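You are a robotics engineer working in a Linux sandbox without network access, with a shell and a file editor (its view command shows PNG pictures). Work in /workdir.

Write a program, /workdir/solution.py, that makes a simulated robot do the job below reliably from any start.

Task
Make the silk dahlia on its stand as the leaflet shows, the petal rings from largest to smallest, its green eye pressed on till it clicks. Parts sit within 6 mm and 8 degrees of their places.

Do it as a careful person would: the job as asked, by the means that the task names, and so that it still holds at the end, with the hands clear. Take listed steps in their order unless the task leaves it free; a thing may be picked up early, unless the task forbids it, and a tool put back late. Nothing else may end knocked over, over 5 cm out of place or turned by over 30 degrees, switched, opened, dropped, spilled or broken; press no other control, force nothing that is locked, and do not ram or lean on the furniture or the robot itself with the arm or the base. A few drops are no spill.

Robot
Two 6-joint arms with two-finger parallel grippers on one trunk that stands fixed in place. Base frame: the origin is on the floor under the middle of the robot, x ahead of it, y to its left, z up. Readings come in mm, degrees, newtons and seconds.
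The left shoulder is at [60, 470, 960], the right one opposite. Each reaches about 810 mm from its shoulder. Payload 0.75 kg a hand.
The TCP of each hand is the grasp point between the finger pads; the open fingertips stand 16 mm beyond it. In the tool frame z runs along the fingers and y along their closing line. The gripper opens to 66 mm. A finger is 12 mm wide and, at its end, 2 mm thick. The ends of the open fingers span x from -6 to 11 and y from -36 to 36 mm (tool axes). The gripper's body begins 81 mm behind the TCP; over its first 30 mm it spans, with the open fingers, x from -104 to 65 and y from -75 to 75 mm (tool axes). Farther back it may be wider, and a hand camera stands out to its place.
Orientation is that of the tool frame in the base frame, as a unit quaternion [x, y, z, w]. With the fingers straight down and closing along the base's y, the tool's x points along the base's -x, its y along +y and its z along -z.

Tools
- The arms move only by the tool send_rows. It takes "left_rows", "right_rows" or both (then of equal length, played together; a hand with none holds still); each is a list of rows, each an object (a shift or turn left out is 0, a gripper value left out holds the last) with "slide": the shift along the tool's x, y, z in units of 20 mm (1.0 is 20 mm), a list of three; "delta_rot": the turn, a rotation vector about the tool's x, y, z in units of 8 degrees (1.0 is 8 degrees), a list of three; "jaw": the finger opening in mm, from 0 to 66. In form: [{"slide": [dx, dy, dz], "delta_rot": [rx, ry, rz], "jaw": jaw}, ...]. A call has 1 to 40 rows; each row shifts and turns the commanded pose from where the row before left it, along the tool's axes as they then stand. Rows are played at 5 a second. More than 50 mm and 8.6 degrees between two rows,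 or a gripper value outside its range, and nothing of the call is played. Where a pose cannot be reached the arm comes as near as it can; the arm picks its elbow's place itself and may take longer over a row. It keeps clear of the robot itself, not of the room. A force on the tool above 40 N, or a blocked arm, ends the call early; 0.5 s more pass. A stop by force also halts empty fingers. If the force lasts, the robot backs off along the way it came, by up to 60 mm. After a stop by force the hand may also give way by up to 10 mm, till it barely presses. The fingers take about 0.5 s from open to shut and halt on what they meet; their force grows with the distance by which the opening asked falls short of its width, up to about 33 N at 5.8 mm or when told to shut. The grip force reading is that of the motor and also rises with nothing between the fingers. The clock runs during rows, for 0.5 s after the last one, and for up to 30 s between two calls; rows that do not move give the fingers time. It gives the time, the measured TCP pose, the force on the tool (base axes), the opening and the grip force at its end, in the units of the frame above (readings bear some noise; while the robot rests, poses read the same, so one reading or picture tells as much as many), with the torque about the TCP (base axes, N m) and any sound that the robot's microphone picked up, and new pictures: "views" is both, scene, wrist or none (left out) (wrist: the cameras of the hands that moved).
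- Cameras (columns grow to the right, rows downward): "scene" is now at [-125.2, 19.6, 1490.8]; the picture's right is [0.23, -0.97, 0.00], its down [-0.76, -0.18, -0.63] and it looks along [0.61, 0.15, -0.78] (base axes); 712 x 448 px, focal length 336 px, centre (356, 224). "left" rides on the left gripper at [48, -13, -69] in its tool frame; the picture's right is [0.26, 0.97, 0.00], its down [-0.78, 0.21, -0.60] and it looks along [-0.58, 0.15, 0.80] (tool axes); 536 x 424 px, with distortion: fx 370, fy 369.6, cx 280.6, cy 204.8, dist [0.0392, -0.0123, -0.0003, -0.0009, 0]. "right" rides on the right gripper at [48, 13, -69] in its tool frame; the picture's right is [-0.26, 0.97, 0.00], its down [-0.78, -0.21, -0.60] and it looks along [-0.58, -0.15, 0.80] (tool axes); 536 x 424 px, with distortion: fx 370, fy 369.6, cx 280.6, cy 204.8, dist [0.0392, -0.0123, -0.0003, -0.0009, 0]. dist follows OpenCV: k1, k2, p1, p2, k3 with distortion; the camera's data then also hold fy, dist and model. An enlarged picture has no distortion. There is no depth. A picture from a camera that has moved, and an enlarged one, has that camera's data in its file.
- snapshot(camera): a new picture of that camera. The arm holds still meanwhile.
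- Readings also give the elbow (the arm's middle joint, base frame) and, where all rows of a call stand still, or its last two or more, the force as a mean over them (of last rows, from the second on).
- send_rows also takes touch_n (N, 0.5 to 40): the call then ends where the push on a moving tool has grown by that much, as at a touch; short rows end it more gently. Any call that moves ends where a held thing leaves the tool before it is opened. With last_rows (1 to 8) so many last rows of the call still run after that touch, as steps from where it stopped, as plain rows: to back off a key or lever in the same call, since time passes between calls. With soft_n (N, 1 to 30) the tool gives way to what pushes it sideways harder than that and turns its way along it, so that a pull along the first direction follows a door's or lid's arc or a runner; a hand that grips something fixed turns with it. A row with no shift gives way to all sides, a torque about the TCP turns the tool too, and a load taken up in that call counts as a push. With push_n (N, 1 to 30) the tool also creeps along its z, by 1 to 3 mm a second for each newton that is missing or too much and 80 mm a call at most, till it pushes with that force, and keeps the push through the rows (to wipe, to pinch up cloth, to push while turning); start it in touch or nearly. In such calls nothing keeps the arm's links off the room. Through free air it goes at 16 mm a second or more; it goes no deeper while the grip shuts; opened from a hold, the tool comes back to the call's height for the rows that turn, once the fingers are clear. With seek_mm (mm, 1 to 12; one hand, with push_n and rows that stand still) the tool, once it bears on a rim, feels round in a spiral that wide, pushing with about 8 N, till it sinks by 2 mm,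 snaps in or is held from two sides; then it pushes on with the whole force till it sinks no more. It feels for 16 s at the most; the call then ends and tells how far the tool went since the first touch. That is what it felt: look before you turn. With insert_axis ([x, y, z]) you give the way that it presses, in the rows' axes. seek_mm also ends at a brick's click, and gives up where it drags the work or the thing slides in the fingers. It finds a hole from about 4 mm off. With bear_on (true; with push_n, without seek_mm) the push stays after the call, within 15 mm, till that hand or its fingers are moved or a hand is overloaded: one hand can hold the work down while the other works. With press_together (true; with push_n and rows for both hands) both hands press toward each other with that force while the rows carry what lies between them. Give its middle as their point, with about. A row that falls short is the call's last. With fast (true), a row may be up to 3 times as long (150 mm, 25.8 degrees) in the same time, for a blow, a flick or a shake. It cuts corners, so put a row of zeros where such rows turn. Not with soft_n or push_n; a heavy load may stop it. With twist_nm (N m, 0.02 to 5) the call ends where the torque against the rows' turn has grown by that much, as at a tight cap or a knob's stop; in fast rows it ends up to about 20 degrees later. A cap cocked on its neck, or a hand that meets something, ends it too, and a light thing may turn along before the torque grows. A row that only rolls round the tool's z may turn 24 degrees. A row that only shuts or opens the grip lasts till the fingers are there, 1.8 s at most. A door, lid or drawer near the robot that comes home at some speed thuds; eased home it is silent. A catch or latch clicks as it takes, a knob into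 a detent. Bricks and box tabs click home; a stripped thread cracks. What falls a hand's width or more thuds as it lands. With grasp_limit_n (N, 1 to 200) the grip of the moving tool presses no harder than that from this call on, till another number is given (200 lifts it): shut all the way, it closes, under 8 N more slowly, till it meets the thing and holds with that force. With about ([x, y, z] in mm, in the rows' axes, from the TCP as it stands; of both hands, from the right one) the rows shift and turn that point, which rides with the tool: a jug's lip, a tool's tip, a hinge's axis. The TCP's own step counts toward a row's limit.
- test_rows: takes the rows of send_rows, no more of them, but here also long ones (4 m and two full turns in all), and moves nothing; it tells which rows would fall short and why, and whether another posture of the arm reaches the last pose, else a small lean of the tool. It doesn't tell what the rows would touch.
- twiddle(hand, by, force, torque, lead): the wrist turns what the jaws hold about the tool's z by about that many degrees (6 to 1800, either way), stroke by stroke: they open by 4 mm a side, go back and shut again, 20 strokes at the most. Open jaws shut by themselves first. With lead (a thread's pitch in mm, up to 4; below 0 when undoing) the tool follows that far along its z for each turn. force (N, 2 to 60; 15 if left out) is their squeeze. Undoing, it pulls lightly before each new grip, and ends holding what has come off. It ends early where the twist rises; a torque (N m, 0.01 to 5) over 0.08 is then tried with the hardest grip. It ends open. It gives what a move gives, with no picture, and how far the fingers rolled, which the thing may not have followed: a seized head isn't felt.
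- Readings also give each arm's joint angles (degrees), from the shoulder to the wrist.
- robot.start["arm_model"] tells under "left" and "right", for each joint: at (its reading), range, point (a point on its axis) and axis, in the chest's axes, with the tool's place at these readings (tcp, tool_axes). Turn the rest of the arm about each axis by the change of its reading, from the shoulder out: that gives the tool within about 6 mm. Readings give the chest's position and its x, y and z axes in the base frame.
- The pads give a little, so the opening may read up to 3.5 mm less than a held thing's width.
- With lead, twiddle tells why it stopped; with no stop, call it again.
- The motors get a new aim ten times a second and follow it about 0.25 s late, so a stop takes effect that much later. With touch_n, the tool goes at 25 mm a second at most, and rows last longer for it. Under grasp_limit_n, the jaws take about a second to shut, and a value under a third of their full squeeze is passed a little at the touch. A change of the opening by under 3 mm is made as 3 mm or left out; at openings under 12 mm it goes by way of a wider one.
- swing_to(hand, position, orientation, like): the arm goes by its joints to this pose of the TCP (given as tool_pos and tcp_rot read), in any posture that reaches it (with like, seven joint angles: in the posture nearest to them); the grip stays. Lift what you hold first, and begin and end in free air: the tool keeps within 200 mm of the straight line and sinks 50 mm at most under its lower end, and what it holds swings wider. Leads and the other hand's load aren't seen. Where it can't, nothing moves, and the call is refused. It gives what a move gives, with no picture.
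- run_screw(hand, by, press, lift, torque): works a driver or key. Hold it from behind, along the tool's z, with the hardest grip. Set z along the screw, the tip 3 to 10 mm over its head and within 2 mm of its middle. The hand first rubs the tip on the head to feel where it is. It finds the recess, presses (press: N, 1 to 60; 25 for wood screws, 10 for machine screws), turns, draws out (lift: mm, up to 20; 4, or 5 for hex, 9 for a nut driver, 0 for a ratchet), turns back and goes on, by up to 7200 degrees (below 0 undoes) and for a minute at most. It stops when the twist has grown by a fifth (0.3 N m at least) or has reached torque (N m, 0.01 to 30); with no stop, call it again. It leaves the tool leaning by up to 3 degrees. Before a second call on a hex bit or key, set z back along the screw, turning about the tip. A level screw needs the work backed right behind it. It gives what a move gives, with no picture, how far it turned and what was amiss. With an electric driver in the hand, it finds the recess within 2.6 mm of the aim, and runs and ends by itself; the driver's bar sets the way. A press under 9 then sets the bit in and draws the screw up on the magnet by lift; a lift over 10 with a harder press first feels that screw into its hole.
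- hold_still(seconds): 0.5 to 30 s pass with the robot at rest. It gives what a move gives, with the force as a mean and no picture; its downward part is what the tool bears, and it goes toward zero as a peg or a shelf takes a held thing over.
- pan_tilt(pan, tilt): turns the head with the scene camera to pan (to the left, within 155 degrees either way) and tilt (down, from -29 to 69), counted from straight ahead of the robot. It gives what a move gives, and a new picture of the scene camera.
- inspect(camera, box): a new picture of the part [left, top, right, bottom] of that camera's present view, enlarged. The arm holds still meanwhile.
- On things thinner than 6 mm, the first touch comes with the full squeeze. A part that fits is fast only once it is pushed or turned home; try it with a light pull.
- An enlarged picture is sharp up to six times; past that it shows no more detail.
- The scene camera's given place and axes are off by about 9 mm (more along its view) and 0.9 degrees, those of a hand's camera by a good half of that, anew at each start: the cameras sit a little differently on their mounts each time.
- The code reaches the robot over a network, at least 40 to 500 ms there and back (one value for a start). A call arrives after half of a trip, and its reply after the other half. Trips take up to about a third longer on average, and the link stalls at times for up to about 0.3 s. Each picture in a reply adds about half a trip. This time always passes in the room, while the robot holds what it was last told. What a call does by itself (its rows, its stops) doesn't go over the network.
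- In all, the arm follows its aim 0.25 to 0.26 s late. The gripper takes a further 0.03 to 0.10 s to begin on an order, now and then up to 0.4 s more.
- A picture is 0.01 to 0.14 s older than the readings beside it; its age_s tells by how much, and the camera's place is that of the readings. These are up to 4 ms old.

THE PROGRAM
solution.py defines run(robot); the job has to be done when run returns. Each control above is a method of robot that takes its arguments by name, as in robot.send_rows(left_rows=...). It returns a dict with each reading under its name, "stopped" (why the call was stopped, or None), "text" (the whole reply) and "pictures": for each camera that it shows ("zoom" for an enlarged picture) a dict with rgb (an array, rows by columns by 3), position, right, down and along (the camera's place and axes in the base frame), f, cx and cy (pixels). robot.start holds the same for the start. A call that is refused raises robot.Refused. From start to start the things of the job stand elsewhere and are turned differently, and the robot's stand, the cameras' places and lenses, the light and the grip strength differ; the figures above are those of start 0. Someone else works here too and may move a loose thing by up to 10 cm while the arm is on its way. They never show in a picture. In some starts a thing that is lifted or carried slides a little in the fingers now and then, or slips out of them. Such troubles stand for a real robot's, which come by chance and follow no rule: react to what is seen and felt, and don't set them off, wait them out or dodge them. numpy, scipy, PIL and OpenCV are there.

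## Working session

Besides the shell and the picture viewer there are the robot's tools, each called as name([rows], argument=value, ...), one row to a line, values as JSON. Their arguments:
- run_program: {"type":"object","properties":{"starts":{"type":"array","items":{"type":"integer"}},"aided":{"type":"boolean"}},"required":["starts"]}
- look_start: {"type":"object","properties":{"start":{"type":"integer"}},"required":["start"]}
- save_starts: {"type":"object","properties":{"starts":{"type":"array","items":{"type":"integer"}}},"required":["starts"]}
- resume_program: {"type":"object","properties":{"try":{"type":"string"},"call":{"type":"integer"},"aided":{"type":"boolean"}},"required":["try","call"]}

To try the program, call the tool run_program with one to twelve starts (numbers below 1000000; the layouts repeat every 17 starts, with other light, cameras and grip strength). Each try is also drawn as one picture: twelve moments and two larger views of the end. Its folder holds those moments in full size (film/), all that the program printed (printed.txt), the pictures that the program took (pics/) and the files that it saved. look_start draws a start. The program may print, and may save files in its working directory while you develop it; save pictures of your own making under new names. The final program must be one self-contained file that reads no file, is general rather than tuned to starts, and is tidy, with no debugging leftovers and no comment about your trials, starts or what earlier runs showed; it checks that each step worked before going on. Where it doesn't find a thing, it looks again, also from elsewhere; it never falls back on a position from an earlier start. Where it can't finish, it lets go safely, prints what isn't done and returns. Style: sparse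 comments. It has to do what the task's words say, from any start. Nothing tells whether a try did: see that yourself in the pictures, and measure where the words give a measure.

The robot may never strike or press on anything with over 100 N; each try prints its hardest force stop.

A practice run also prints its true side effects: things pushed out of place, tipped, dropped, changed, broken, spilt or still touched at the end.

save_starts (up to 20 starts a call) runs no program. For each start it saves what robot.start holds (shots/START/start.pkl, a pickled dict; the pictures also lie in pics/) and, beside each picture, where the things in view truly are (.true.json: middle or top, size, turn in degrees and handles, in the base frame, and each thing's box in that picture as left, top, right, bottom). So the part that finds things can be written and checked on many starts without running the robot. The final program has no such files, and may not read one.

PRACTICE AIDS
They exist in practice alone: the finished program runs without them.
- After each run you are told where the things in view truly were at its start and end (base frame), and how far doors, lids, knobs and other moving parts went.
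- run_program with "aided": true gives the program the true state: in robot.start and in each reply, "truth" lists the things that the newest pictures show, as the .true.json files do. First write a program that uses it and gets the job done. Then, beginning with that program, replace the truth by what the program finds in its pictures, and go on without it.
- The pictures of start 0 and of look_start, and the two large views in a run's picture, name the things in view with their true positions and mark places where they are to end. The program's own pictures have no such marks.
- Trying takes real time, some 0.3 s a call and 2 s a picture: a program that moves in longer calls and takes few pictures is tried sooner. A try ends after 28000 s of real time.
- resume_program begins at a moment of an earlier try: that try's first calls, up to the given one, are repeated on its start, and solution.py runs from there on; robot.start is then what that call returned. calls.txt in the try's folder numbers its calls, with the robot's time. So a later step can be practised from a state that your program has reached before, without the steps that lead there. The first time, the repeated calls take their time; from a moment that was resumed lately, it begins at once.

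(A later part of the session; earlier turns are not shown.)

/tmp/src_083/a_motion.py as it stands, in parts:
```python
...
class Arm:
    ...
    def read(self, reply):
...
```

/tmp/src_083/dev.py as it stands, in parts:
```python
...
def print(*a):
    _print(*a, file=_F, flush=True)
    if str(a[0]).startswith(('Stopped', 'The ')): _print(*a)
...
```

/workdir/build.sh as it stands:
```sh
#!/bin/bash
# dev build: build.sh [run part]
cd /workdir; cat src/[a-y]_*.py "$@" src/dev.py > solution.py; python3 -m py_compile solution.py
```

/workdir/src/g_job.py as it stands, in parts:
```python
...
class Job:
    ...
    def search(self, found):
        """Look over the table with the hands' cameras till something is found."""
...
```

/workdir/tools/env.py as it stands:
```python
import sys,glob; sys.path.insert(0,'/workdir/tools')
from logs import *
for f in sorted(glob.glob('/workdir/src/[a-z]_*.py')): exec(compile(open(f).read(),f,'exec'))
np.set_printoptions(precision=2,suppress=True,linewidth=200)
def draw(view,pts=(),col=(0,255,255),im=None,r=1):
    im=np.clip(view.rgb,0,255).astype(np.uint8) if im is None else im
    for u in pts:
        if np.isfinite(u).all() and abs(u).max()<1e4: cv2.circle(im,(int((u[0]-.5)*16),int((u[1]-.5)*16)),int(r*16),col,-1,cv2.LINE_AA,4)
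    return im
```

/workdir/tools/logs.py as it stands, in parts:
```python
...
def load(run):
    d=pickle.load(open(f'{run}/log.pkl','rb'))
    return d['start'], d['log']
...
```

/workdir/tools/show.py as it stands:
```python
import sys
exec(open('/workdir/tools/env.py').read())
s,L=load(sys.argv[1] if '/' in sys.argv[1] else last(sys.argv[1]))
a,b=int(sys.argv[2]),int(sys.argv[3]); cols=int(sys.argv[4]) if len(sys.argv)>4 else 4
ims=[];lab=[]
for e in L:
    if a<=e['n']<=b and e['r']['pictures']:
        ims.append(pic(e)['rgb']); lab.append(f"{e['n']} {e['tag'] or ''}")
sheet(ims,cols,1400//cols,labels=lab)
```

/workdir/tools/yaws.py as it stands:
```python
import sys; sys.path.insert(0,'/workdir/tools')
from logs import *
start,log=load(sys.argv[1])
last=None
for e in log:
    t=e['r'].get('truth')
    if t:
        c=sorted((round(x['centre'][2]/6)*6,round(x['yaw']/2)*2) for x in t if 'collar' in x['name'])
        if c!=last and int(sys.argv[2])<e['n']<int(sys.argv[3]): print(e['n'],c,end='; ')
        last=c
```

```bash
cd /workdir && python3 - <<'EOF'
import glob,re,collections
C=collections.Counter(); n=0
for run in sorted(glob.glob('runs/0[5-8]*')):
    if run[5:8] not in ('051','060','061','064','065','068','069','074','079','080','082'): continue
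    try: txt=open(run+'/notes.txt').read()
    except: continue
    n+=1
    for step in txt.split('== ')[1:]:
        T=[l.split('TROUBLE')[1].strip()[:70] for l in step.splitlines() if 'TROUBLE' in l]
        for t in set(T): C[t]+=1
        if len(T)>=3: print(run,step.splitlines()[0],len(T),set(T))
print(n)
for k,v in C.most_common(): print(v,k)
EOF
./build.sh && echo built
```

```text
runs/051_start110 put_on ['96 mm ring'] 8 {"the stem's tip is not where it was expected", 'stopped in row 9 (left hand): the held thing left the tool; the comman'}
runs/051_start118 put_on ['124 mm ring'] 8 {'stopped in row 34 (left hand): the held thing left the tool; the comma', 'the 124 mm ring is not to be seen', 'a smaller ring lies where the 124 mm ring was expected'}
runs/051_start119 put_on ['82 mm ring'] 8 {"a place is out of the left hand's reach", 'the 82 mm ring has to be taken anew'}
runs/051_start120 put_on ['second leaf collar'] 8 {'the arm fell short of a pose', 'the second leaf collar is not where it was seen'}
runs/060_start120 put_on ['stamen crown'] 8 {'the stamen crown is not seen in its place', "the stem's tip is not where it was expected"}
runs/060_start125 put_on ['stamen crown'] 8 {'the stamen crown is not seen in its place', 'the stamen crown has to be taken anew', "the stem's tip is not where it was expected"}
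runs/060_start128 put_on ['stamen crown'] 8 {'the stamen crown is not seen in its place', 'the stamen crown has to be taken anew', 'stopped in row 5 (right hand): the held thing left the tool; the comma', 'the stamen crown is not to be seen', 'the stamen crown is not in the fingers', 'the stamen crown is not where it was seen', "the fingers don't get at the stamen crown"}
runs/060_start129 put_on ['stamen crown'] 8 {'the stamen crown is not seen in its place', 'the stamen crown is not to be seen', "the stem's tip is not where it was expected", 'a pose is out of reach'}
runs/065_start165 put_on ['stamen crown'] 7 {'the stamen crown is not where it was seen'}
runs/068_start173 put_on ['eye'] 10 {"a place is out of the right hand's reach", 'the eye is not where it was seen', 'the eye has not clicked', 'the eye is not to be seen'}
runs/068_start174 put_on ['124 mm ring'] 10 {'a smaller ring lies where the 124 mm ring was expected', 'stopped in row 9 (left hand): the held thing left the tool; the comman'}
runs/069_start184 put_on ['62 mm ring'] 10 {'the 62 mm ring is not in the fingers', 'stopped in row 12 (right hand): the held thing left the tool; the comm'}
runs/080_start211 put_on ['eye'] 3 {"a place is out of the right hand's reach", 'the eye is not in the fingers'}
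88
9 a place is out of the right hand's reach
6 the stem's tip is not where it was expected
6 the 82 mm ring has to be taken anew
5 the eye has to be taken anew
5 the stand's hole is not where it was expected
4 the stamen crown is not seen in its place
3 the eye is not where it was seen
3 the calyx did not serve to calibrate the right arm
3 the 48 mm ring is not where it was seen
2 stopped in row 9 (left hand): the held thing left the tool; the comman
2 a smaller ring lies where the 124 mm ring was expected
2 the stamen crown has to be taken anew
2 the eye is not in the fingers
2 the stamen crown is not to be seen
2 the stamen crown is not where it was seen
2 the eye has moved
1 stopped in row 34 (left hand): the held thing left the tool; the comma
1 the 124 mm ring is not to be seen
1 a place is out of the left hand's reach
1 the arm fell short of a pose
1 the second leaf collar is not where it was seen
1 the grip on the 110 mm ring is poor
1 stopped in row 5 (right hand): the held thing left the tool; the comma
1 the stamen crown is not in the fingers
1 the fingers don't get at the stamen crown
1 a pose is out of reach
1 the grip on the eye is poor
1 the grip on the 82 mm ring is poor
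1 the 110 mm ring is not where it was seen
1 the arms disagree about the stand
1 the eye has not clicked
1 the eye is not to be seen
1 the 110 mm ring has moved
1 the 62 mm ring is not in the fingers
1 stopped in row 12 (right hand): the held thing left the tool; the comm
1 the stamen crown has moved
1 stopped in row 12 (left hand): the held thing left the tool; the comma
1 the 82 mm ring has moved
1 stopped in row 33 (left hand): the held thing left the tool; the comma
1 stopped in row 1 (right hand): the held thing left the tool; the comma
1 the 62 mm ring is not seen in its place
1 stopped in row 2 (right hand): the held thing left the tool; the comma
1 the 48 mm ring is not in the fingers
1 stopped in row 27 (right hand): the held thing left the tool; the comm
1 the second leaf collar has moved
1 the 62 mm ring did not serve to calibrate the right arm
1 the 124 mm ring did not serve to calibrate the left arm
1 stopped in row 28 (right hand): the held thing left the tool; the comm
built
```

run_program(starts=[235,236,237,238,239,240,241,242], aided=true)

```text
start 235: the program ran to its end; ended at 1294 s after 801 calls; force stops 0; side effects: none; picture: runs/086_start235/film.png
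truly, at the start (base frame, mm): flower stand middle [392.0, 73.0, 760.0], turned 16.0 degrees; dahlia stem middle [552.0, -258.0, 837.0], turned -90.0 degrees; dahlia leaf collar middle [327.0, -309.0, 749.0], turned -4.0 degrees; dahlia leaf collar middle [593.0, -151.0, 757.0], turned 114.0 degrees; dahlia calyx middle [497.0, -93.0, 754.0], turned -120.0 degrees; petal ring middle [599.0, 510.0, 754.0], turned -91.0 degrees; petal ring middle [384.0, 259.0, 754.0], turned -108.0 degrees; petal ring middle [335.0, 464.0, 760.0], turned -133.0 degrees; petal ring middle [581.0, 309.0, 761.0], turned 169.0 degrees; petal ring middle [303.0, -124.0, 756.0], turned 54.0 degrees; petal ring middle [360.0, -225.0, 760.0], turned -90.0 degrees; stamen crown middle [459.0, -305.0, 752.0], turned -174.0 degrees; flower eye middle [600.0, -277.0, 755.0], turned 94.0 degrees; dahlia trimmings board middle [465.0, -180.0, 757.0], turned -90.0 degrees; dahlia parts board middle [474.0, 396.0, 747.0], turned -86.0 degrees
truly, at the end (base frame, mm): flower stand middle [405.0, 15.0, 760.0], turned 17.0 degrees; dahlia leaf collar middle [406.0, 13.0, 829.0], turned 119.0 degrees; dahlia leaf collar middle [406.0, 14.0, 811.0], turned 128.0 degrees; dahlia calyx middle [406.0, 13.0, 844.0], turned 147.0 degrees; petal ring middle [407.0, 13.0, 856.0], turned 59.0 degrees; petal ring middle [407.0, 14.0, 869.0], turned -140.0 degrees; petal ring middle [408.0, 13.0, 881.0], turned -79.0 degrees; petal ring middle [407.0, 13.0, 891.0], turned -29.0 degrees; petal ring middle [407.0, 13.0, 900.0], turned -140.0 degrees; petal ring middle [408.0, 13.0, 907.0], turned 40.0 degrees; stamen crown middle [408.0, 13.0, 911.0], turned -86.0 degrees; flower eye middle [408.0, 12.0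, 921.0], turned 125.0 degrees; dahlia parts board middle [474.0, 396.0, 747.0], turned -86.0 degrees

start 236: the program ran to its end; ended at 1184 s after 776 calls; force stops 0; side effects: none; picture: runs/086_start236/film.png
truly, at the start (base frame, mm): flower stand middle [380.0, 71.0, 760.0], turned 163.0 degrees; dahlia stem middle [562.0, -280.0, 837.0], turned -89.0 degrees; dahlia leaf collar middle [522.0, -162.0, 757.0], turned -89.0 degrees; dahlia leaf collar middle [589.0, -162.0, 757.0], turned -89.0 degrees; dahlia calyx middle [438.0, -98.0, 754.0], turned 44.0 degrees; petal ring middle [510.0, 406.0, 754.0], turned -5.0 degrees; petal ring middle [347.0, 308.0, 758.0], turned -96.0 degrees; petal ring middle [307.0, 464.0, 760.0], turned 43.0 degrees; petal ring middle [517.0, 267.0, 758.0], turned -109.0 degrees; petal ring middle [355.0, -89.0, 762.0], turned 89.0 degrees; petal ring middle [384.0, -311.0, 760.0], turned 25.0 degrees; stamen crown middle [487.0, -279.0, 755.0], turned 152.0 degrees; flower eye middle [388.0, -243.0, 755.0], turned -38.0 degrees; dahlia trimmings board middle [474.0, -203.0, 757.0], turned -89.0 degrees; dahlia parts board middle [443.0, 397.0, 747.0], turned -90.0 degrees; dahlia leaflet middle [775.0, 166.0, 873.0], turned -92.0 degrees
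truly, at the end (base frame, mm): flower stand middle [372.0, 20.0, 760.0], turned 163.0 degrees; dahlia leaf collar middle [372.0, 18.0, 811.0], turned -108.0 degrees; dahlia leaf collar middle [372.0, 18.0, 829.0], turned -107.0 degrees; petal ring middle [372.0, 18.0, 856.0], turned -92.0 degrees; petal ring middle [372.0, 17.0, 869.0], turned 140.0 degrees; petal ring middle [372.0, 17.0, 881.0], turned -110.0 degrees; petal ring middle [372.0, 17.0, 891.0], turned -160.0 degrees; petal ring middle [372.0, 17.0, 900.0], turned -68.0 degrees; petal ring middle [372.0, 17.0, 907.0], turned 153.0 degrees; stamen crown middle [372.0, 17.0, 911.0], turned 6.0 degrees; flower eye middle [372.0, 16.0, 921.0], turned 89.0 degrees; dahlia parts board middle [443.0, 397.0, 747.0], turned -90.0 degrees

start 237: the program ran to its end; ended at 1376 s after 771 calls; force stops 0; side effects: none; picture: runs/086_start237/film.png
truly, at the start (base frame, mm): flower stand middle [483.0, -13.0, 760.0], turned -55.0 degrees; dahlia stem middle [552.0, -308.0, 837.0], turned -90.0 degrees; dahlia leaf collar middle [513.0, -190.0, 757.0], turned -90.0 degrees; dahlia leaf collar middle [596.0, -194.0, 757.0], turned -74.0 degrees; dahlia calyx middle [445.0, -150.0, 754.0], turned -90.0 degrees; petal ring middle [517.0, 416.0, 754.0], turned -6.0 degrees; petal ring middle [339.0, 277.0, 758.0], turned 142.0 degrees; petal ring middle [350.0, 424.0, 760.0], turned -20.0 degrees; petal ring middle [531.0, 216.0, 761.0], turned -93.0 degrees; petal ring middle [324.0, -200.0, 762.0], turned -97.0 degrees; petal ring middle [372.0, -347.0, 760.0], turned 133.0 degrees; stamen crown middle [585.0, -360.0, 750.0], turned 158.0 degrees; flower eye middle [447.0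, -336.0, 755.0], turned -54.0 degrees; dahlia trimmings board middle [465.0, -230.0, 757.0], turned -90.0 degrees; dahlia parts board middle [472.0, 336.0, 747.0], turned -96.0 degrees; dahlia leaflet middle [790.0, 93.0, 873.0], turned -100.0 degrees
truly, at the end (base frame, mm): flower stand middle [483.0, -13.0, 760.0], turned -55.0 degrees; dahlia leaf collar middle [481.0, -13.0, 811.0], turned -6.0 degrees; dahlia leaf collar middle [481.0, -12.0, 829.0], turned -8.0 degrees; petal ring middle [481.0, -13.0, 856.0], turned 71.0 degrees; petal ring middle [481.0, -12.0, 869.0], turned -42.0 degrees; petal ring middle [480.0, -12.0, 881.0], turned 129.0 degrees; petal ring middle [481.0, -12.0, 891.0], turned -49.0 degrees; petal ring middle [480.0, -12.0, 900.0], turned 88.0 degrees; petal ring middle [480.0, -12.0, 907.0], turned -46.0 degrees; stamen crown middle [480.0, -12.0, 911.0], turned -114.0 degrees; flower eye middle [480.0, -12.0, 921.0], turned 149.0 degrees; dahlia parts board middle [472.0, 336.0, 747.0], turned -96.0 degrees

start 238: the program ran to its end; ended at 1266 s after 833 calls; force stops 0; side effects: none; picture: runs/086_start238/film.png
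truly, at the start (base frame, mm): flower stand middle [484.0, -75.0, 760.0], turned 155.0 degrees; dahlia stem middle [652.0, -358.0, 837.0], turned -90.0 degrees; dahlia leaf collar middle [613.0, -240.0, 757.0], turned -90.0 degrees; dahlia leaf collar middle [710.0, -249.0, 757.0], turned 178.0 degrees; dahlia calyx middle [520.0, -244.0, 754.0], turned -176.0 degrees; petal ring middle [636.0, 403.0, 751.0], turned 94.0 degrees; petal ring middle [502.0, 157.0, 757.0], turned 125.0 degrees; petal ring middle [457.0, 392.0, 760.0], turned 159.0 degrees; petal ring middle [661.0, 165.0, 761.0], turned 29.0 degrees; petal ring middle [436.0, -332.0, 762.0], turned -141.0 degrees; petal ring middle [714.0, -317.0, 760.0], turned 15.0 degrees; stamen crown middle [552.0, -406.0, 752.0], turned 108.0 degrees; flower eye middle [502.0, -316.0, 755.0], turned -178.0 degrees; dahlia trimmings board middle [565.0, -280.0, 757.0], turned -90.0 degrees; dahlia parts board middle [567.0, 278.0, 747.0], turned -93.0 degrees
truly, at the end (base frame, mm): flower stand middle [484.0, -75.0, 760.0], turned 155.0 degrees; dahlia leaf collar middle [485.0, -73.0, 829.0], turned -36.0 degrees; dahlia leaf collar middle [485.0, -74.0, 811.0], turned 139.0 degrees; petal ring middle [485.0, -73.0, 856.0], turned -40.0 degrees; petal ring middle [486.0, -73.0, 869.0], turned 151.0 degrees; petal ring middle [486.0, -72.0, 881.0], turned -77.0 degrees; petal ring middle [485.0, -72.0, 891.0], turned 30.0 degrees; petal ring middle [486.0, -72.0, 900.0], turned -12.0 degrees; petal ring middle [485.0, -72.0, 907.0], turned -41.0 degrees; stamen crown middle [486.0, -72.0, 911.0], turned -176.0 degrees; flower eye middle [486.0, -72.0, 921.0], turned 20.0 degrees

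start 239: the program ran to its end; ended at 1248 s after 812 calls; force stops 0; side effects: none; picture: runs/086_start239/film.png
truly, at the start (base frame, mm): flower stand middle [397.0, -22.0, 760.0], turned 150.0 degrees; dahlia stem middle [570.0, -413.0, 837.0], turned -90.0 degrees; dahlia leaf collar middle [532.0, -295.0, 757.0], turned -90.0 degrees; dahlia leaf collar middle [599.0, -295.0, 757.0], turned -90.0 degrees; dahlia calyx middle [464.0, -254.0, 754.0], turned -90.0 degrees; petal ring middle [564.0, 324.0, 754.0], turned -108.0 degrees; petal ring middle [366.0, 146.0, 758.0], turned -164.0 degrees; petal ring middle [299.0, 351.0, 757.0], turned -160.0 degrees; petal ring middle [561.0, 175.0, 761.0], turned -135.0 degrees; petal ring middle [349.0, -265.0, 762.0], turned 27.0 degrees; petal ring middle [418.0, -447.0, 760.0], turned 105.0 degrees; stamen crown middle [523.0, -434.0, 755.0], turned 156.0 degrees; flower eye middle [593.0, -478.0, 747.0], turned -56.0 degrees; dahlia trimmings board middle [483.0, -334.0, 757.0], turned -90.0 degrees; dahlia parts board middle [452.0, 232.0, 747.0], turned -93.0 degrees; dahlia leaflet middle [753.0, -85.0, 873.0], turned -89.0 degrees
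truly, at the end (base frame, mm): flower stand middle [397.0, -22.0, 760.0], turned 150.0 degrees; dahlia leaf collar middle [397.0, -21.0, 811.0], turned 66.0 degrees; petal ring middle [396.0, -20.0, 856.0], turned -163.0 degrees; petal ring middle [396.0, -20.0, 869.0], turned 14.0 degrees; petal ring middle [396.0, -20.0, 881.0], turned -98.0 degrees; petal ring middle [395.0, -19.0, 891.0], turned -41.0 degrees; petal ring middle [396.0, -19.0, 900.0], turned 148.0 degrees; petal ring middle [395.0, -19.0, 907.0], turned -96.0 degrees; stamen crown middle [395.0, -19.0, 911.0], turned -154.0 degrees; flower eye middle [395.0, -19.0, 921.0], turned 112.0 degrees; dahlia trimmings board middle [483.0, -334.0, 757.0], turned -90.0 degrees

start 240: the program ran to its end; ended at 1312 s after 779 calls; force stops 0; side effects: none; picture: runs/086_start240/film.png
truly, at the start (base frame, mm): flower stand middle [486.0, 19.0, 760.0], turned 12.0 degrees; dahlia stem middle [557.0, -357.0, 837.0], turned -85.0 degrees; dahlia leaf collar middle [531.0, -148.0, 751.0], turned -73.0 degrees; dahlia leaf collar middle [600.0, -186.0, 757.0], turned -76.0 degrees; dahlia calyx middle [531.0, -261.0, 754.0], turned -49.0 degrees; petal ring middle [546.0, 415.0, 754.0], turned 118.0 degrees; petal ring middle [350.0, 174.0, 756.0], turned -91.0 degrees; petal ring middle [315.0, 353.0, 758.0], turned -79.0 degrees; petal ring middle [541.0, 198.0, 761.0], turned -84.0 degrees; petal ring middle [321.0, -212.0, 762.0], turned -65.0 degrees; petal ring middle [379.0, -329.0, 760.0], turned -65.0 degrees; stamen crown middle [391.0, -391.0, 755.0], turned 117.0 degrees; flower eye middle [536.0, -320.0, 755.0], turned 82.0 degrees; dahlia trimmings board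 middle [464.0, -286.0, 757.0], turned -85.0 degrees; dahlia parts board middle [471.0, 299.0, 747.0], turned -91.0 degrees
truly, at the end (base frame, mm): flower stand middle [485.0, 19.0, 760.0], turned 12.0 degrees; dahlia leaf collar middle [484.0, 18.0, 829.0], turned -25.0 degrees; dahlia leaf collar middle [484.0, 18.0, 811.0], turned -25.0 degrees; petal ring middle [484.0, 18.0, 856.0], turned -14.0 degrees; petal ring middle [483.0, 18.0, 869.0], turned -32.0 degrees; petal ring middle [483.0, 18.0, 881.0], turned 109.0 degrees; petal ring middle [482.0, 18.0, 891.0], turned 23.0 degrees; petal ring middle [482.0, 18.0, 900.0], turned 104.0 degrees; petal ring middle [483.0, 18.0, 907.0], turned 124.0 degrees; stamen crown middle [482.0, 17.0, 911.0], turned -69.0 degrees; flower eye middle [482.0, 17.0, 921.0], turned -170.0 degrees; dahlia parts board middle [471.0, 299.0, 747.0], turned -91.0 degrees; dahlia trimmings board middle [464.0, -287.0, 757.0], turned -85.0 degrees

start 241: the program ran to its end; ended at 4517 s after 2088 calls; force stops 0; side effects: none; picture: runs/086_start241/film.png
truly, at the start (base frame, mm): flower stand middle [493.0, 19.0, 760.0], turned -158.0 degrees; dahlia stem middle [552.0, -358.0, 837.0], turned -90.0 degrees; dahlia leaf collar middle [331.0, -362.0, 757.0], turned -92.0 degrees; dahlia leaf collar middle [609.0, -172.0, 757.0], turned 76.0 degrees; dahlia calyx middle [495.0, -223.0, 754.0], turned -100.0 degrees; petal ring middle [528.0, 413.0, 753.0], turned 37.0 degrees; petal ring middle [399.0, 179.0, 758.0], turned 96.0 degrees; petal ring middle [328.0, 416.0, 759.0], turned 157.0 degrees; petal ring middle [550.0, 214.0, 761.0], turned -90.0 degrees; petal ring middle [317.0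, -190.0, 762.0], turned -174.0 degrees; petal ring middle [626.0, -332.0, 754.0], turned -90.0 degrees; stamen crown middle [555.0, -305.0, 755.0], turned 24.0 degrees; flower eye middle [477.0, -354.0, 755.0], turned -81.0 degrees; dahlia trimmings board middle [465.0, -280.0, 757.0], turned -90.0 degrees; dahlia parts board middle [465.0, 290.0, 747.0], turned -90.0 degrees
truly, at the end (base frame, mm): flower stand middle [493.0, 19.0, 760.0], turned -158.0 degrees; dahlia leaf collar middle [492.0, 19.0, 811.0], turned 105.0 degrees; dahlia leaf collar middle [492.0, 19.0, 829.0], turned 105.0 degrees; petal ring middle [492.0, 19.0, 856.0], turned -113.0 degrees; petal ring middle [491.0, 20.0, 890.0], turned 85.0 degrees; petal ring middle [491.0, 19.0, 913.0], turned -63.0 degrees; petal ring middle [317.0, -190.0, 762.0], turned -174.0 degrees; petal ring middle [626.0, -332.0, 754.0], turned -90.0 degrees; stamen crown middle [555.0, -305.0, 755.0], turned 24.0 degrees; dahlia trimmings board middle [465.0, -280.0, 757.0], turned -90.0 degrees; dahlia parts board middle [465.0, 290.0, 747.0], turned -90.0 degrees
Stopped, as the 82 mm ring is not where it was seen. Not in place: 82 mm ring, 62 mm ring, 48 mm ring, stamen crown, eye.

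start 242: the program ran to its end; ended at 1361 s after 766 calls; force stops 0; side effects: none; picture: runs/086_start242/film.png
truly, at the start (base frame, mm): flower stand middle [424.0, 57.0, 760.0], turned -79.0 degrees; dahlia stem middle [552.0, -358.0, 837.0], turned -90.0 degrees; dahlia leaf collar middle [331.0, -198.0, 757.0], turned -51.0 degrees; dahlia leaf collar middle [630.0, -363.0, 750.0], turned 121.0 degrees; dahlia calyx middle [499.0, -215.0, 754.0], turned -71.0 degrees; petal ring middle [497.0, 380.0, 754.0], turned -93.0 degrees; petal ring middle [308.0, 212.0, 758.0], turned 86.0 degrees; petal ring middle [322.0, 419.0, 760.0], turned -175.0 degrees; petal ring middle [446.0, 227.0, 761.0], turned 35.0 degrees; petal ring middle [592.0, -167.0, 762.0], turned -107.0 degrees; petal ring middle [377.0, -298.0, 760.0], turned -77.0 degrees; stamen crown middle [534.0, -398.0, 755.0], turned -158.0 degrees; flower eye middle [480.0, -369.0, 755.0], turned 17.0 degrees; dahlia parts board middle [446.0, 306.0, 747.0], turned -93.0 degrees; dahlia trimmings board middle [465.0, -280.0, 757.0], turned -90.0 degrees; dahlia leaflet middle [789.0, -41.0, 873.0], turned -78.0 degrees
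truly, at the end (base frame, mm): flower stand middle [424.0, 57.0, 760.0], turned -79.0 degrees; dahlia leaf collar middle [425.0, 56.0, 811.0], turned 155.0 degrees; dahlia leaf collar middle [425.0, 56.0, 829.0], turned 155.0 degrees; petal ring middle [425.0, 56.0, 856.0], turned -165.0 degrees; petal ring middle [426.0, 55.0, 869.0], turned -42.0 degrees; petal ring middle [427.0, 55.0, 881.0], turned 53.0 degrees; petal ring middle [427.0, 56.0, 891.0], turned 81.0 degrees; petal ring middle [427.0, 56.0, 900.0], turned -53.0 degrees; petal ring middle [427.0, 55.0, 907.0], turned 112.0 degrees; stamen crown middle [427.0, 55.0, 911.0], turned 173.0 degrees; flower eye middle [427.0, 56.0, 921.0], turned 132.0 degrees; dahlia parts board middle [446.0, 306.0, 747.0], turned -93.0 degrees; dahlia trimmings board middle [465.0, -280.0, 757.0], turned -90.0 degrees
```

```bash
cd /workdir; awk '/== put_on \[.124/{f=1} f' runs/086_start241/notes.txt | cut -c1-190 | head -90; python3 tools/yaws.py runs/086_start235 240 900 | tr ';' '\n' | tail -22 | tr '\n' ';'
```

```text
== put_on ['124 mm ring']
  [354]    view [-5.   -9.26 -0.79] tilt 20 17 mark 0.86
  [357]    view [-5.06 -9.65 -1.46] tilt 16 26 mark 0.85
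  [359] span 124 114.0
  [373] at [ 0.46  1.21 -0.89] up 1.0 [-3.6  0.6  6.7] tilt 17 lean 38
  [376] in hand [ 2.81 -0.57 12.39] moved 1.3 turned 2.6 lean 36.5 side -0.5 seen 34.8 -4.0 mark 0.74 13.2
  [376]    covered 5.2 reached 6.5
  [378] in hand [ 2.9  -0.59 12.19] moved 0.2 turned 1.0 lean 35.5 side -0.5 seen 33.5 -2.0 mark 0.92 13.2
  [381] in hand [ 2.89 -0.58 12.15] moved 0.0 turned 1.0 lean 34.5 side -0.5 seen 31.3 -1.4 mark 0.70 13.2
  [387] in hand [ 2.92 -0.59 12.11] moved 0.0 turned 0.5 lean 34.5 side 0.0 seen 34.0 -1.2 mark 0.75 13.0
  [403] down [  0.11   0.43 -45.8 ] [0.7 0.  1. ] share 0.93
  [407] top 124 mm ring dz 1.2 miss 0.4 share 0.50
== put_on ['110 mm ring']
  [412]    view [-4.16 -3.75 -0.54] tilt 1 18 mark 0.85
  [415]    view [-4.12 -4.33 -1.02] tilt 1 72 mark 0.86
  [417] span 110 102.0
  [426] at [ 0.18  0.81 -0.42] up 0.4 [-6.4  2.4  6.5] tilt 0 lean 38
  [429] in hand [ 2.87 -0.49 13.55] moved 0.5 turned 0.3 lean 38.2 side 0.0 seen 38.3 -0.9 mark 0.68 12.4
  [429]    covered 4.0 reached 5.7
  [431] in hand [ 2.87 -0.49 13.55] moved 0.0 turned 0.0 lean 38.2 side 0.0 seen 38.4 -1.0 mark 0.69 12.4
  [432] STOP stopped in row 36 (left hand): the held thing left the tool; the commanded pose is now the measured one
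  [432] TROUBLE stopped in row 36 (left hand): the held thing left the tool; the commanded pose is now the measured one
  [449] top 110 mm ring dz -24.7 miss 3.0 share 0.48
  [454] top 110 mm ring dz -3.3 miss 1.4 share 0.53
  [456] top 110 mm ring dz -3.3 miss 1.4 share 0.42
== put_on ['96 mm ring']
  [462]    view [  0.33 -12.26  -1.08] tilt 28 37 mark 0.73
  [465]    view [ -0.21 -12.88  -1.08] tilt 22 28 mark 0.86
  [467] span 96 89.5
  [477] at [ 1.46 -0.21 -0.31] up 1.1 [-1.7  0.9  7.1] tilt 28 lean 33
  [480] in hand [ 1.41 -0.5  11.98] moved 0.6 turned 0.6 lean 32.3 side 0.0 seen 30.6 0.2 mark 0.87 13.0
  [480]    covered 5.6 reached 6.1
  [482] in hand [ 1.73 -0.6  11.42] moved 0.7 turned 0.5 lean 31.8 side 0.0 seen 30.4 -1.0 mark 0.92 13.0
  [484] in hand [ 1.3  -0.49 12.04] moved 0.8 turned 0.5 lean 31.3 side 0.0 seen 29.4 -0.4 mark 0.88 13.0
  [490] in hand [ 1.2  -0.45 12.25] moved 0.2 turned 0.0 lean 31.3 side 0.0 seen 31.5 -1.4 mark 0.90 13.0
  [502] down [  0.26   0.   -45.48] [0.  0.2 1.9] share 0.96
  [506] top 96 mm ring dz -6.2 miss 0.1 share 0.55
  [511] top 96 mm ring dz -5.9 miss 0.1 share 0.65
  [516] top 96 mm ring dz -11.8 miss 4.1 share 0.50
  [521] top 96 mm ring dz -6.1 miss 0.2 share 0.58
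  [523] TROUBLE the 96 mm ring is not seen in its place
  [538] SURVEY 96 mm ring None None
  [540] top 96 mm ring dz 0.9 miss 4.9 share 0.48
  [545] top 96 mm ring dz -5.8 miss 0.1 share 0.65
  [550] top 96 mm ring dz 0.8 miss 5.1 share 0.54
  [555] top 96 mm ring dz -6.0 miss 0.0 share 0.57
  [565] SURVEY 96 mm ring None None
  [565] SURVEY 62 mm ring [ 324.14 -200.4   757.  ] [639.98 112.55 757.  ]
  [569]    view [0. 0. 0.] tilt 0 0 mark 0.00
  [572]    view [ -2.42  29.91 -27.48] tilt 63 110 mark 0.19
  [575]    view [-24.2   17.26  42.23] tilt 34 34 mark 0.00
  [578]    view [24.9   3.25 33.66] tilt 43 43 mark 0.00
  [581]    view [0. 0. 0.] tilt 0 0 mark 0.00
  [584]    view [ -9.54 -16.1   27.27] tilt 40 130 mark 0.07
  [587]    view [-39.34  15.73   7.14] tilt 49 49 mark 0.00
  [592]    view [-3.13 -5.9  14.67] tilt 19 36 mark 0.33
  [595]    view [ 11.34 -17.97 -20.47] tilt 54 54 mark 0.00
  [598]    view [0. 0. 0.] tilt 0 0 mark 0.00
  [601]    view [-22.67  -5.62 -30.44] tilt 40 40 mark 0.00
  [604]    view [ 24.48  16.91 -45.12] tilt 47 47 mark 0.00
  [607]    view [18.61 24.04 13.32] tilt 32 32 mark 0.00
  [610]    view [0. 0. 0.] tilt 0 0 mark 0.00
  [610] NOTE search [600.  90. 740.]
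  [620]    view [0. 0. 0.] tilt 0 0 mark 0.00
  [623]    view [0. 0. 0.] tilt 0 0 mark 0.00
  [626]    view [  9.02  16.72 -17.97] tilt 45 45 mark 0.00
  [629]    view [0. 0. 0.] tilt 0 0 mark 0.00
  [633]    view [0. 0. 0.] tilt 0 0 mark 0.00
  [636]    view [-13.88  25.53 -26.9 ] tilt 21 21 mark 0.00
  [639]    view [ 19.26 -37.11 -23.37] tilt 22 22 mark 0.00
  [639] TROUBLE the 96 mm ring is not where it was seen
  [654] SURVEY 96 mm ring [449.16  90.78 757.  ] [470.82 151.35 757.  ]
  [654] SURVEY 62 mm ring [639.98 112.55 757.  ] [ 324.15 -200.36  757.  ]
  [656] top 96 mm ring dz 6.6 miss 3.0 share 0.51
  [662] top 96 mm ring dz -8.5 miss 0.5 share 0.48
  [668] top 96 mm ring dz -7.2 miss 0.1 share 0.80
  [674] top 96 mm ring dz -9.0 miss 0.4 share 0.51
  [684]    view [10.96 -0.89  9.92] tilt 7 18 mark 0.87
  [687]    view [11.45 -0.42  9.39] tilt 7 85 mark 0.84
  [689] span 96 88.0
  [699] at [ 1.22 -0.16 -2.6 ] up 2.8 [-3.3  2.9  9.1] tilt 7 lean 33
  [701] TROUBLE the 96 mm ring is not in the fingers
  [722]    view [10.68 -0.77  9.47] tilt 6 16 mark 0.90
  [725]    view [11.37  0.    8.82] tilt 6 88 mark 0.81
  [727] span 96 88.0
  [738] at [ 2.23  0.21 -1.73] up 2.7 [-6.5  4.  11.4] tilt 6 lean 33
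  [741] in hand [ 0.65 -0.64 15.16] moved 1.7 turned 0.8 lean 33.2 side 0.0 seen 30.9 -0.1 mark 0.88 11.9
  [741]    covered 2.4 reached 3.0
  [742] TROUBLE the grip on the 96 mm ring is poor
  [763]    view [ 9.89 -1.45  9.43] tilt 6 17 mark 0.83
 290 [(810, 112), (912, 108)]; 291 [(810, 110), (912, 108)]; 292 [(810, 112), (906, 108)]; 293 [(810, 112), (900, 108)]; 294 [(810, 116), (894, 108)]; 295 [(810, 116), (888, 108)]; 297 [(810, 116), (828, 108)]; 340 [(810, 118), (828, 110)]; 341 [(810, 120), (828, 112)]; 343 [(810, 122), (828, 112)]; 344 [(810, 122), (828, 114)]; 345 [(810, 124), (828, 114)]; 401 [(810, 124), (828, 116)]; 621 [(810, 126), (828, 116)]; 622 [(810, 126), (828, 118)]; 624 [(810, 128), (828, 118)]; 671 [(810, 128), (828, 120)]; 672 [(810, 128), (828, 118)]; 673 [(810, 128), (828, 120)]; 722 [(810, 128), (828, 118)]; 768 [(810, 128), (828, 120)]; 
```

```bash
cd /workdir && python3 tools/show.py runs/086_start241 445 457 3; cat tools/tr.py; python3 - <<'EOF'
import sys; sys.path.insert(0,'/workdir/tools')
from logs import *
s,L=load('runs/086_start241')
for e in L:
    if e['n'] in (431,432,433,436,446,449,456,506,538):
        print(e['n'],[(x['centre'],x['size']) for x in e['r'].get('truth',[]) if 'ring' in x['name'] and abs(x['centre'][1])<200 and x['centre'][0]>380])
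EOF
```

```text
# tr.py RUN from to name [hand]: truth of a thing with the hand's readings
import sys; sys.path.insert(0,'/workdir/tools')
from logs import *
s,L=load(sys.argv[1]); a,b=int(sys.argv[2]),int(sys.argv[3]); name=sys.argv[4]; size=int(sys.argv[5]) if len(sys.argv)>5 else None
for e in L[a-1:b]:
    r=e['r']; h='left' if 'left_rows' in e['args'] else 'right'
    T=[(t['centre'],t.get('tilt')) for t in r.get('truth',[]) if name in t['name'] and (size is None or t['size'][0]==size)]
    if e['call']=='send_rows': print(e['n'],h[0],r[h+'_tool_pos'],'w',r[h+'_gripper_width'],r[h+'_grasp_force'],r[h+'_contact_force'],r.get('heard') or '',*[str(t).replace('.0','') for t in T])
    else: print(e['n'],e['call'],*[str(t).replace('.0','') for t in T])
431 [([491.0, 18.0, 857.0], [124.0, 118.0, 12.0]), ([400.0, 180.0, 786.0], [110.0, 105.0, 20.0])]
432 [([492.0, 21.0, 858.0], [124.0, 118.0, 12.0]), ([485.0, 71.0, 865.0], [110.0, 105.0, 20.0])]
433 [([492.0, 21.0, 858.0], [124.0, 118.0, 12.0]), ([485.0, 71.0, 865.0], [110.0, 105.0, 20.0])]
436 [([492.0, 21.0, 858.0], [124.0, 118.0, 12.0]), ([485.0, 71.0, 865.0], [110.0, 105.0, 20.0])]
446 [([492.0, 21.0, 858.0], [124.0, 118.0, 12.0]), ([485.0, 71.0, 865.0], [110.0, 105.0, 20.0])]
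449 [([492.0, 21.0, 858.0], [124.0, 118.0, 12.0]), ([485.0, 71.0, 865.0], [110.0, 105.0, 20.0])]
456 [([492.0, 21.0, 858.0], [124.0, 118.0, 12.0]), ([485.0, 71.0, 865.0], [110.0, 105.0, 20.0])]
506 [([492.0, 21.0, 857.0], [124.0, 118.0, 12.0]), ([484.0, 76.0, 863.0], [110.0, 105.0, 20.0]), ([492.0, 20.0, 874.0], [96.0, 91.0, 24.0])]
538 [([492.0, 21.0, 857.0], [124.0, 118.0, 12.0]), ([484.0, 76.0, 863.0], [110.0, 105.0, 20.0]), ([492.0, 20.0, 874.0], [96.0, 91.0, 24.0])]
```

View /tmp/m.png

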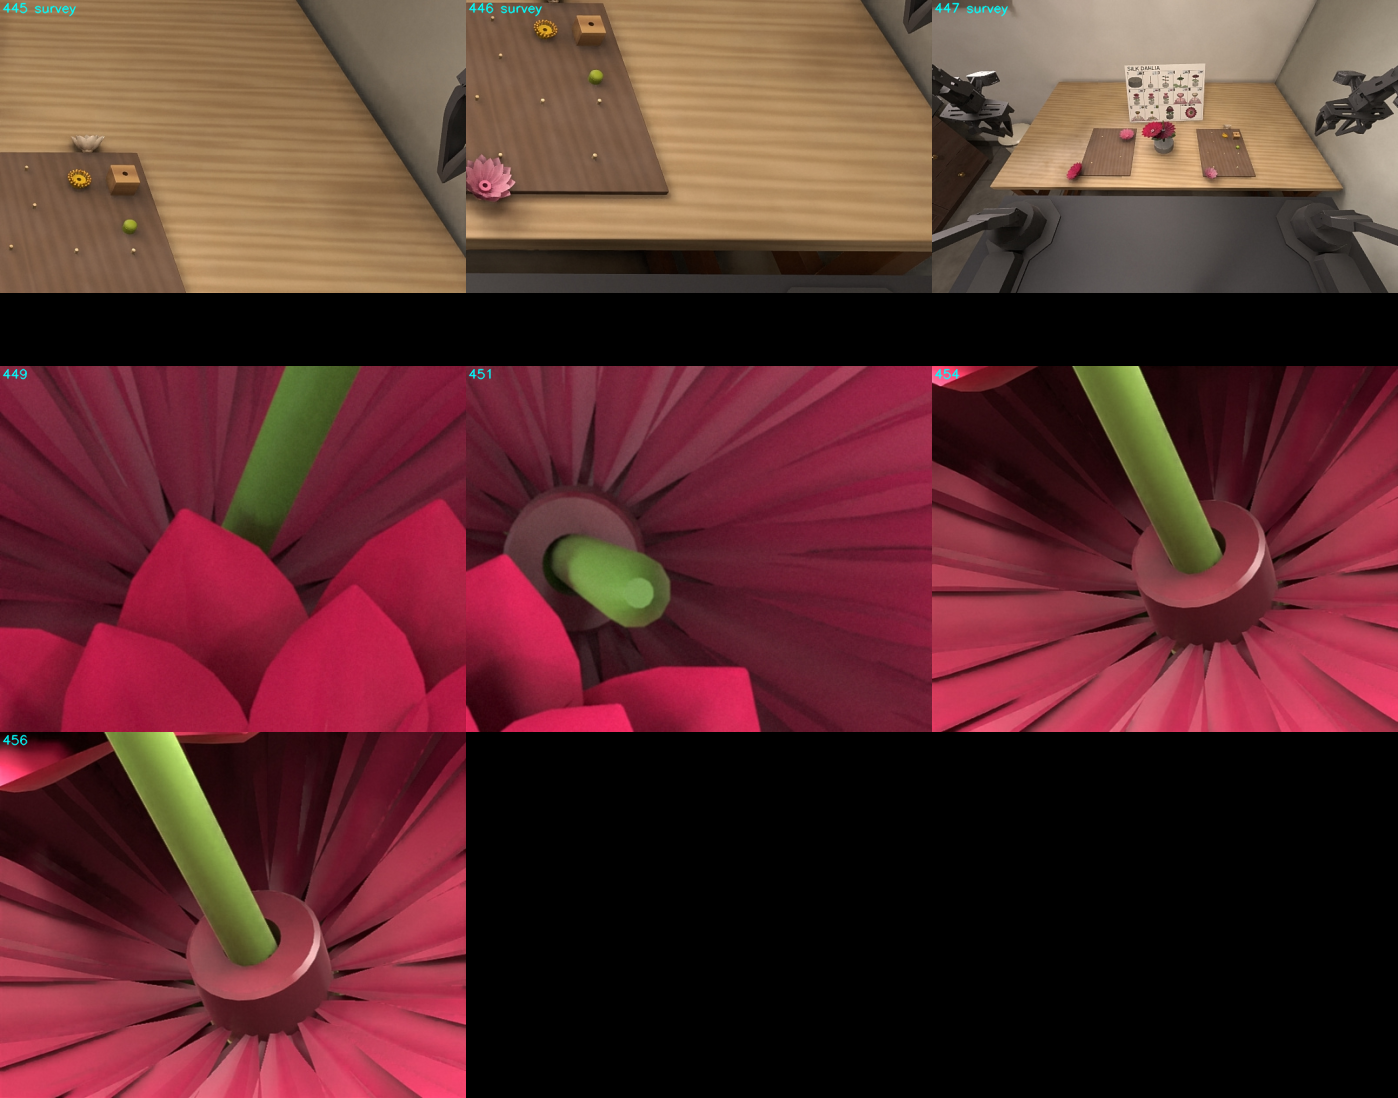

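```bash
cd /workdir && cat tools/drop.py tools/ontop.py; grep -h " top " runs/0{79,80,82}_*/notes.txt runs/086_start2{35,36,37,38,39,40,42}/notes.txt | python3 -c "
import sys,re,collections,numpy as np
D=collections.defaultdict(list)
for l in sys.stdin:
    m=re.search(r'top (.*) dz (\S+) miss (\S+) share (\S+)',l)
    if m: D[m[1]].append([float(x) for x in m.groups()[1:]])
np.set_printoptions(precision=2,suppress=True)
for k,v in D.items():
    v=np.array(v); print(k,len(v),'dz',np.percentile(v[:,0],[0,10,50,90,100]),'miss',np.percentile(v[:,1],[50,90,100]),'share',np.percentile(v[:,2],[0,10,50]))
"
```

```text
import random as _random
_follow = Arm.follow
_doomed = set(_random.sample(range(12), 2))
_names = ["stem"] + [p.name for p in leaflet_parts()]
def follow(self, path, jaw=None, **options):
    part = getattr(self, 'load', None)
    if part and _names.index(part.name) in _doomed and len(path) > 6 and norm(self.fk(np.array(path)[-1])[0] - self.p) > 90:
        _doomed.discard(_names.index(part.name))
        k = _random.randint(1, len(path))
        _follow(self, path[:k], jaw)
        note('NOTE DROP', part.name, self.p)
        self.grip(min(self.width + 9, 66)); self.grip(0)
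        raise Trouble("test drop")
    return _follow(self, path, jaw, **options)
Arm.follow = follow


import random as _random
_bring = Job.bring_over
_doomed = ["second leaf collar", "calyx"] * 2
def bring_over(self, hand, part):
    end = _bring(self, hand, part)
    if part.name in _doomed and self.tries < 4:
        hand.move(hand.p + UP * 25)
        for k in range(20):
            side = np.cross(UP, self.leaves) * _random.choice([-1, 1])
            goal = hand.p + turn(UP * _random.uniform(-40, 40)) @ side * _random.uniform(20, 38)
            if hand.margin(hand.ik(goal, hand.R)) > 0: break
        hand.move(goal)
        _doomed.remove(part.name)
        note('NOTE DROP', part.name, hand.at(end) - self.tip)
        hand.grip(min(hand.width + 9, 66)); hand.grip(0)
        raise Trouble("test drop")
    return end
Job.bring_over = bring_over
_put = Job.put_on
def put_on(self, part):
    if part in self.parts[:3]:
        _put(self, part)
Job.put_on = put_on
first leaf collar 35 dz [-19.9  -10.68   0.6    2.08   3.2 ] miss [0.3 0.6 1.3] share [0.53 0.61 0.77]
second leaf collar 32 dz [-2.1  -0.8   0.75  2.09 12.5 ] miss [0.2 0.7 2.9] share [0.53 0.55 0.74]
calyx 33 dz [-17.6    0.14   1.6    3.98  15.1 ] miss [0.2  0.66 2.7 ] share [0.44 0.49 0.8 ]
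124 mm ring 33 dz [-18.4   -0.88   1.     2.7    9.1 ] miss [0.4 0.7 4. ] share [0.43 0.5  0.8 ]
110 mm ring 32 dz [-2.5  -0.1   1.15  2.7  12.4 ] miss [0.3 0.6 3.6] share [0.44 0.54 0.81]
96 mm ring 33 dz [-2.1  -0.88  0.6   1.88  6.9 ] miss [0.2 0.5 3.9] share [0.37 0.49 0.79]
82 mm ring 31 dz [-3.  -0.6  0.7  1.8  3.6] miss [0.2 0.4 0.6] share [0.46 0.52 0.78]
62 mm ring 37 dz [-9.6  -5.32  1.    2.1   2.5 ] miss [0.2 0.4 4.7] share [0.45 0.54 0.78]
48 mm ring 31 dz [-0.9  0.1  1.3  2.1  2.8] miss [0.2 0.4 0.5] share [0.57 0.73 0.78]
stamen crown 32 dz [-1.3  -0.3   1.1   1.79  2.1 ] miss [0.1  0.39 0.5 ] share [0.58 0.77 0.81]
eye 34 dz [-8.   -1.61  0.4   2.07  5.6 ] miss [0.3  0.67 0.9 ] share [0.54 0.71 0.82]
```

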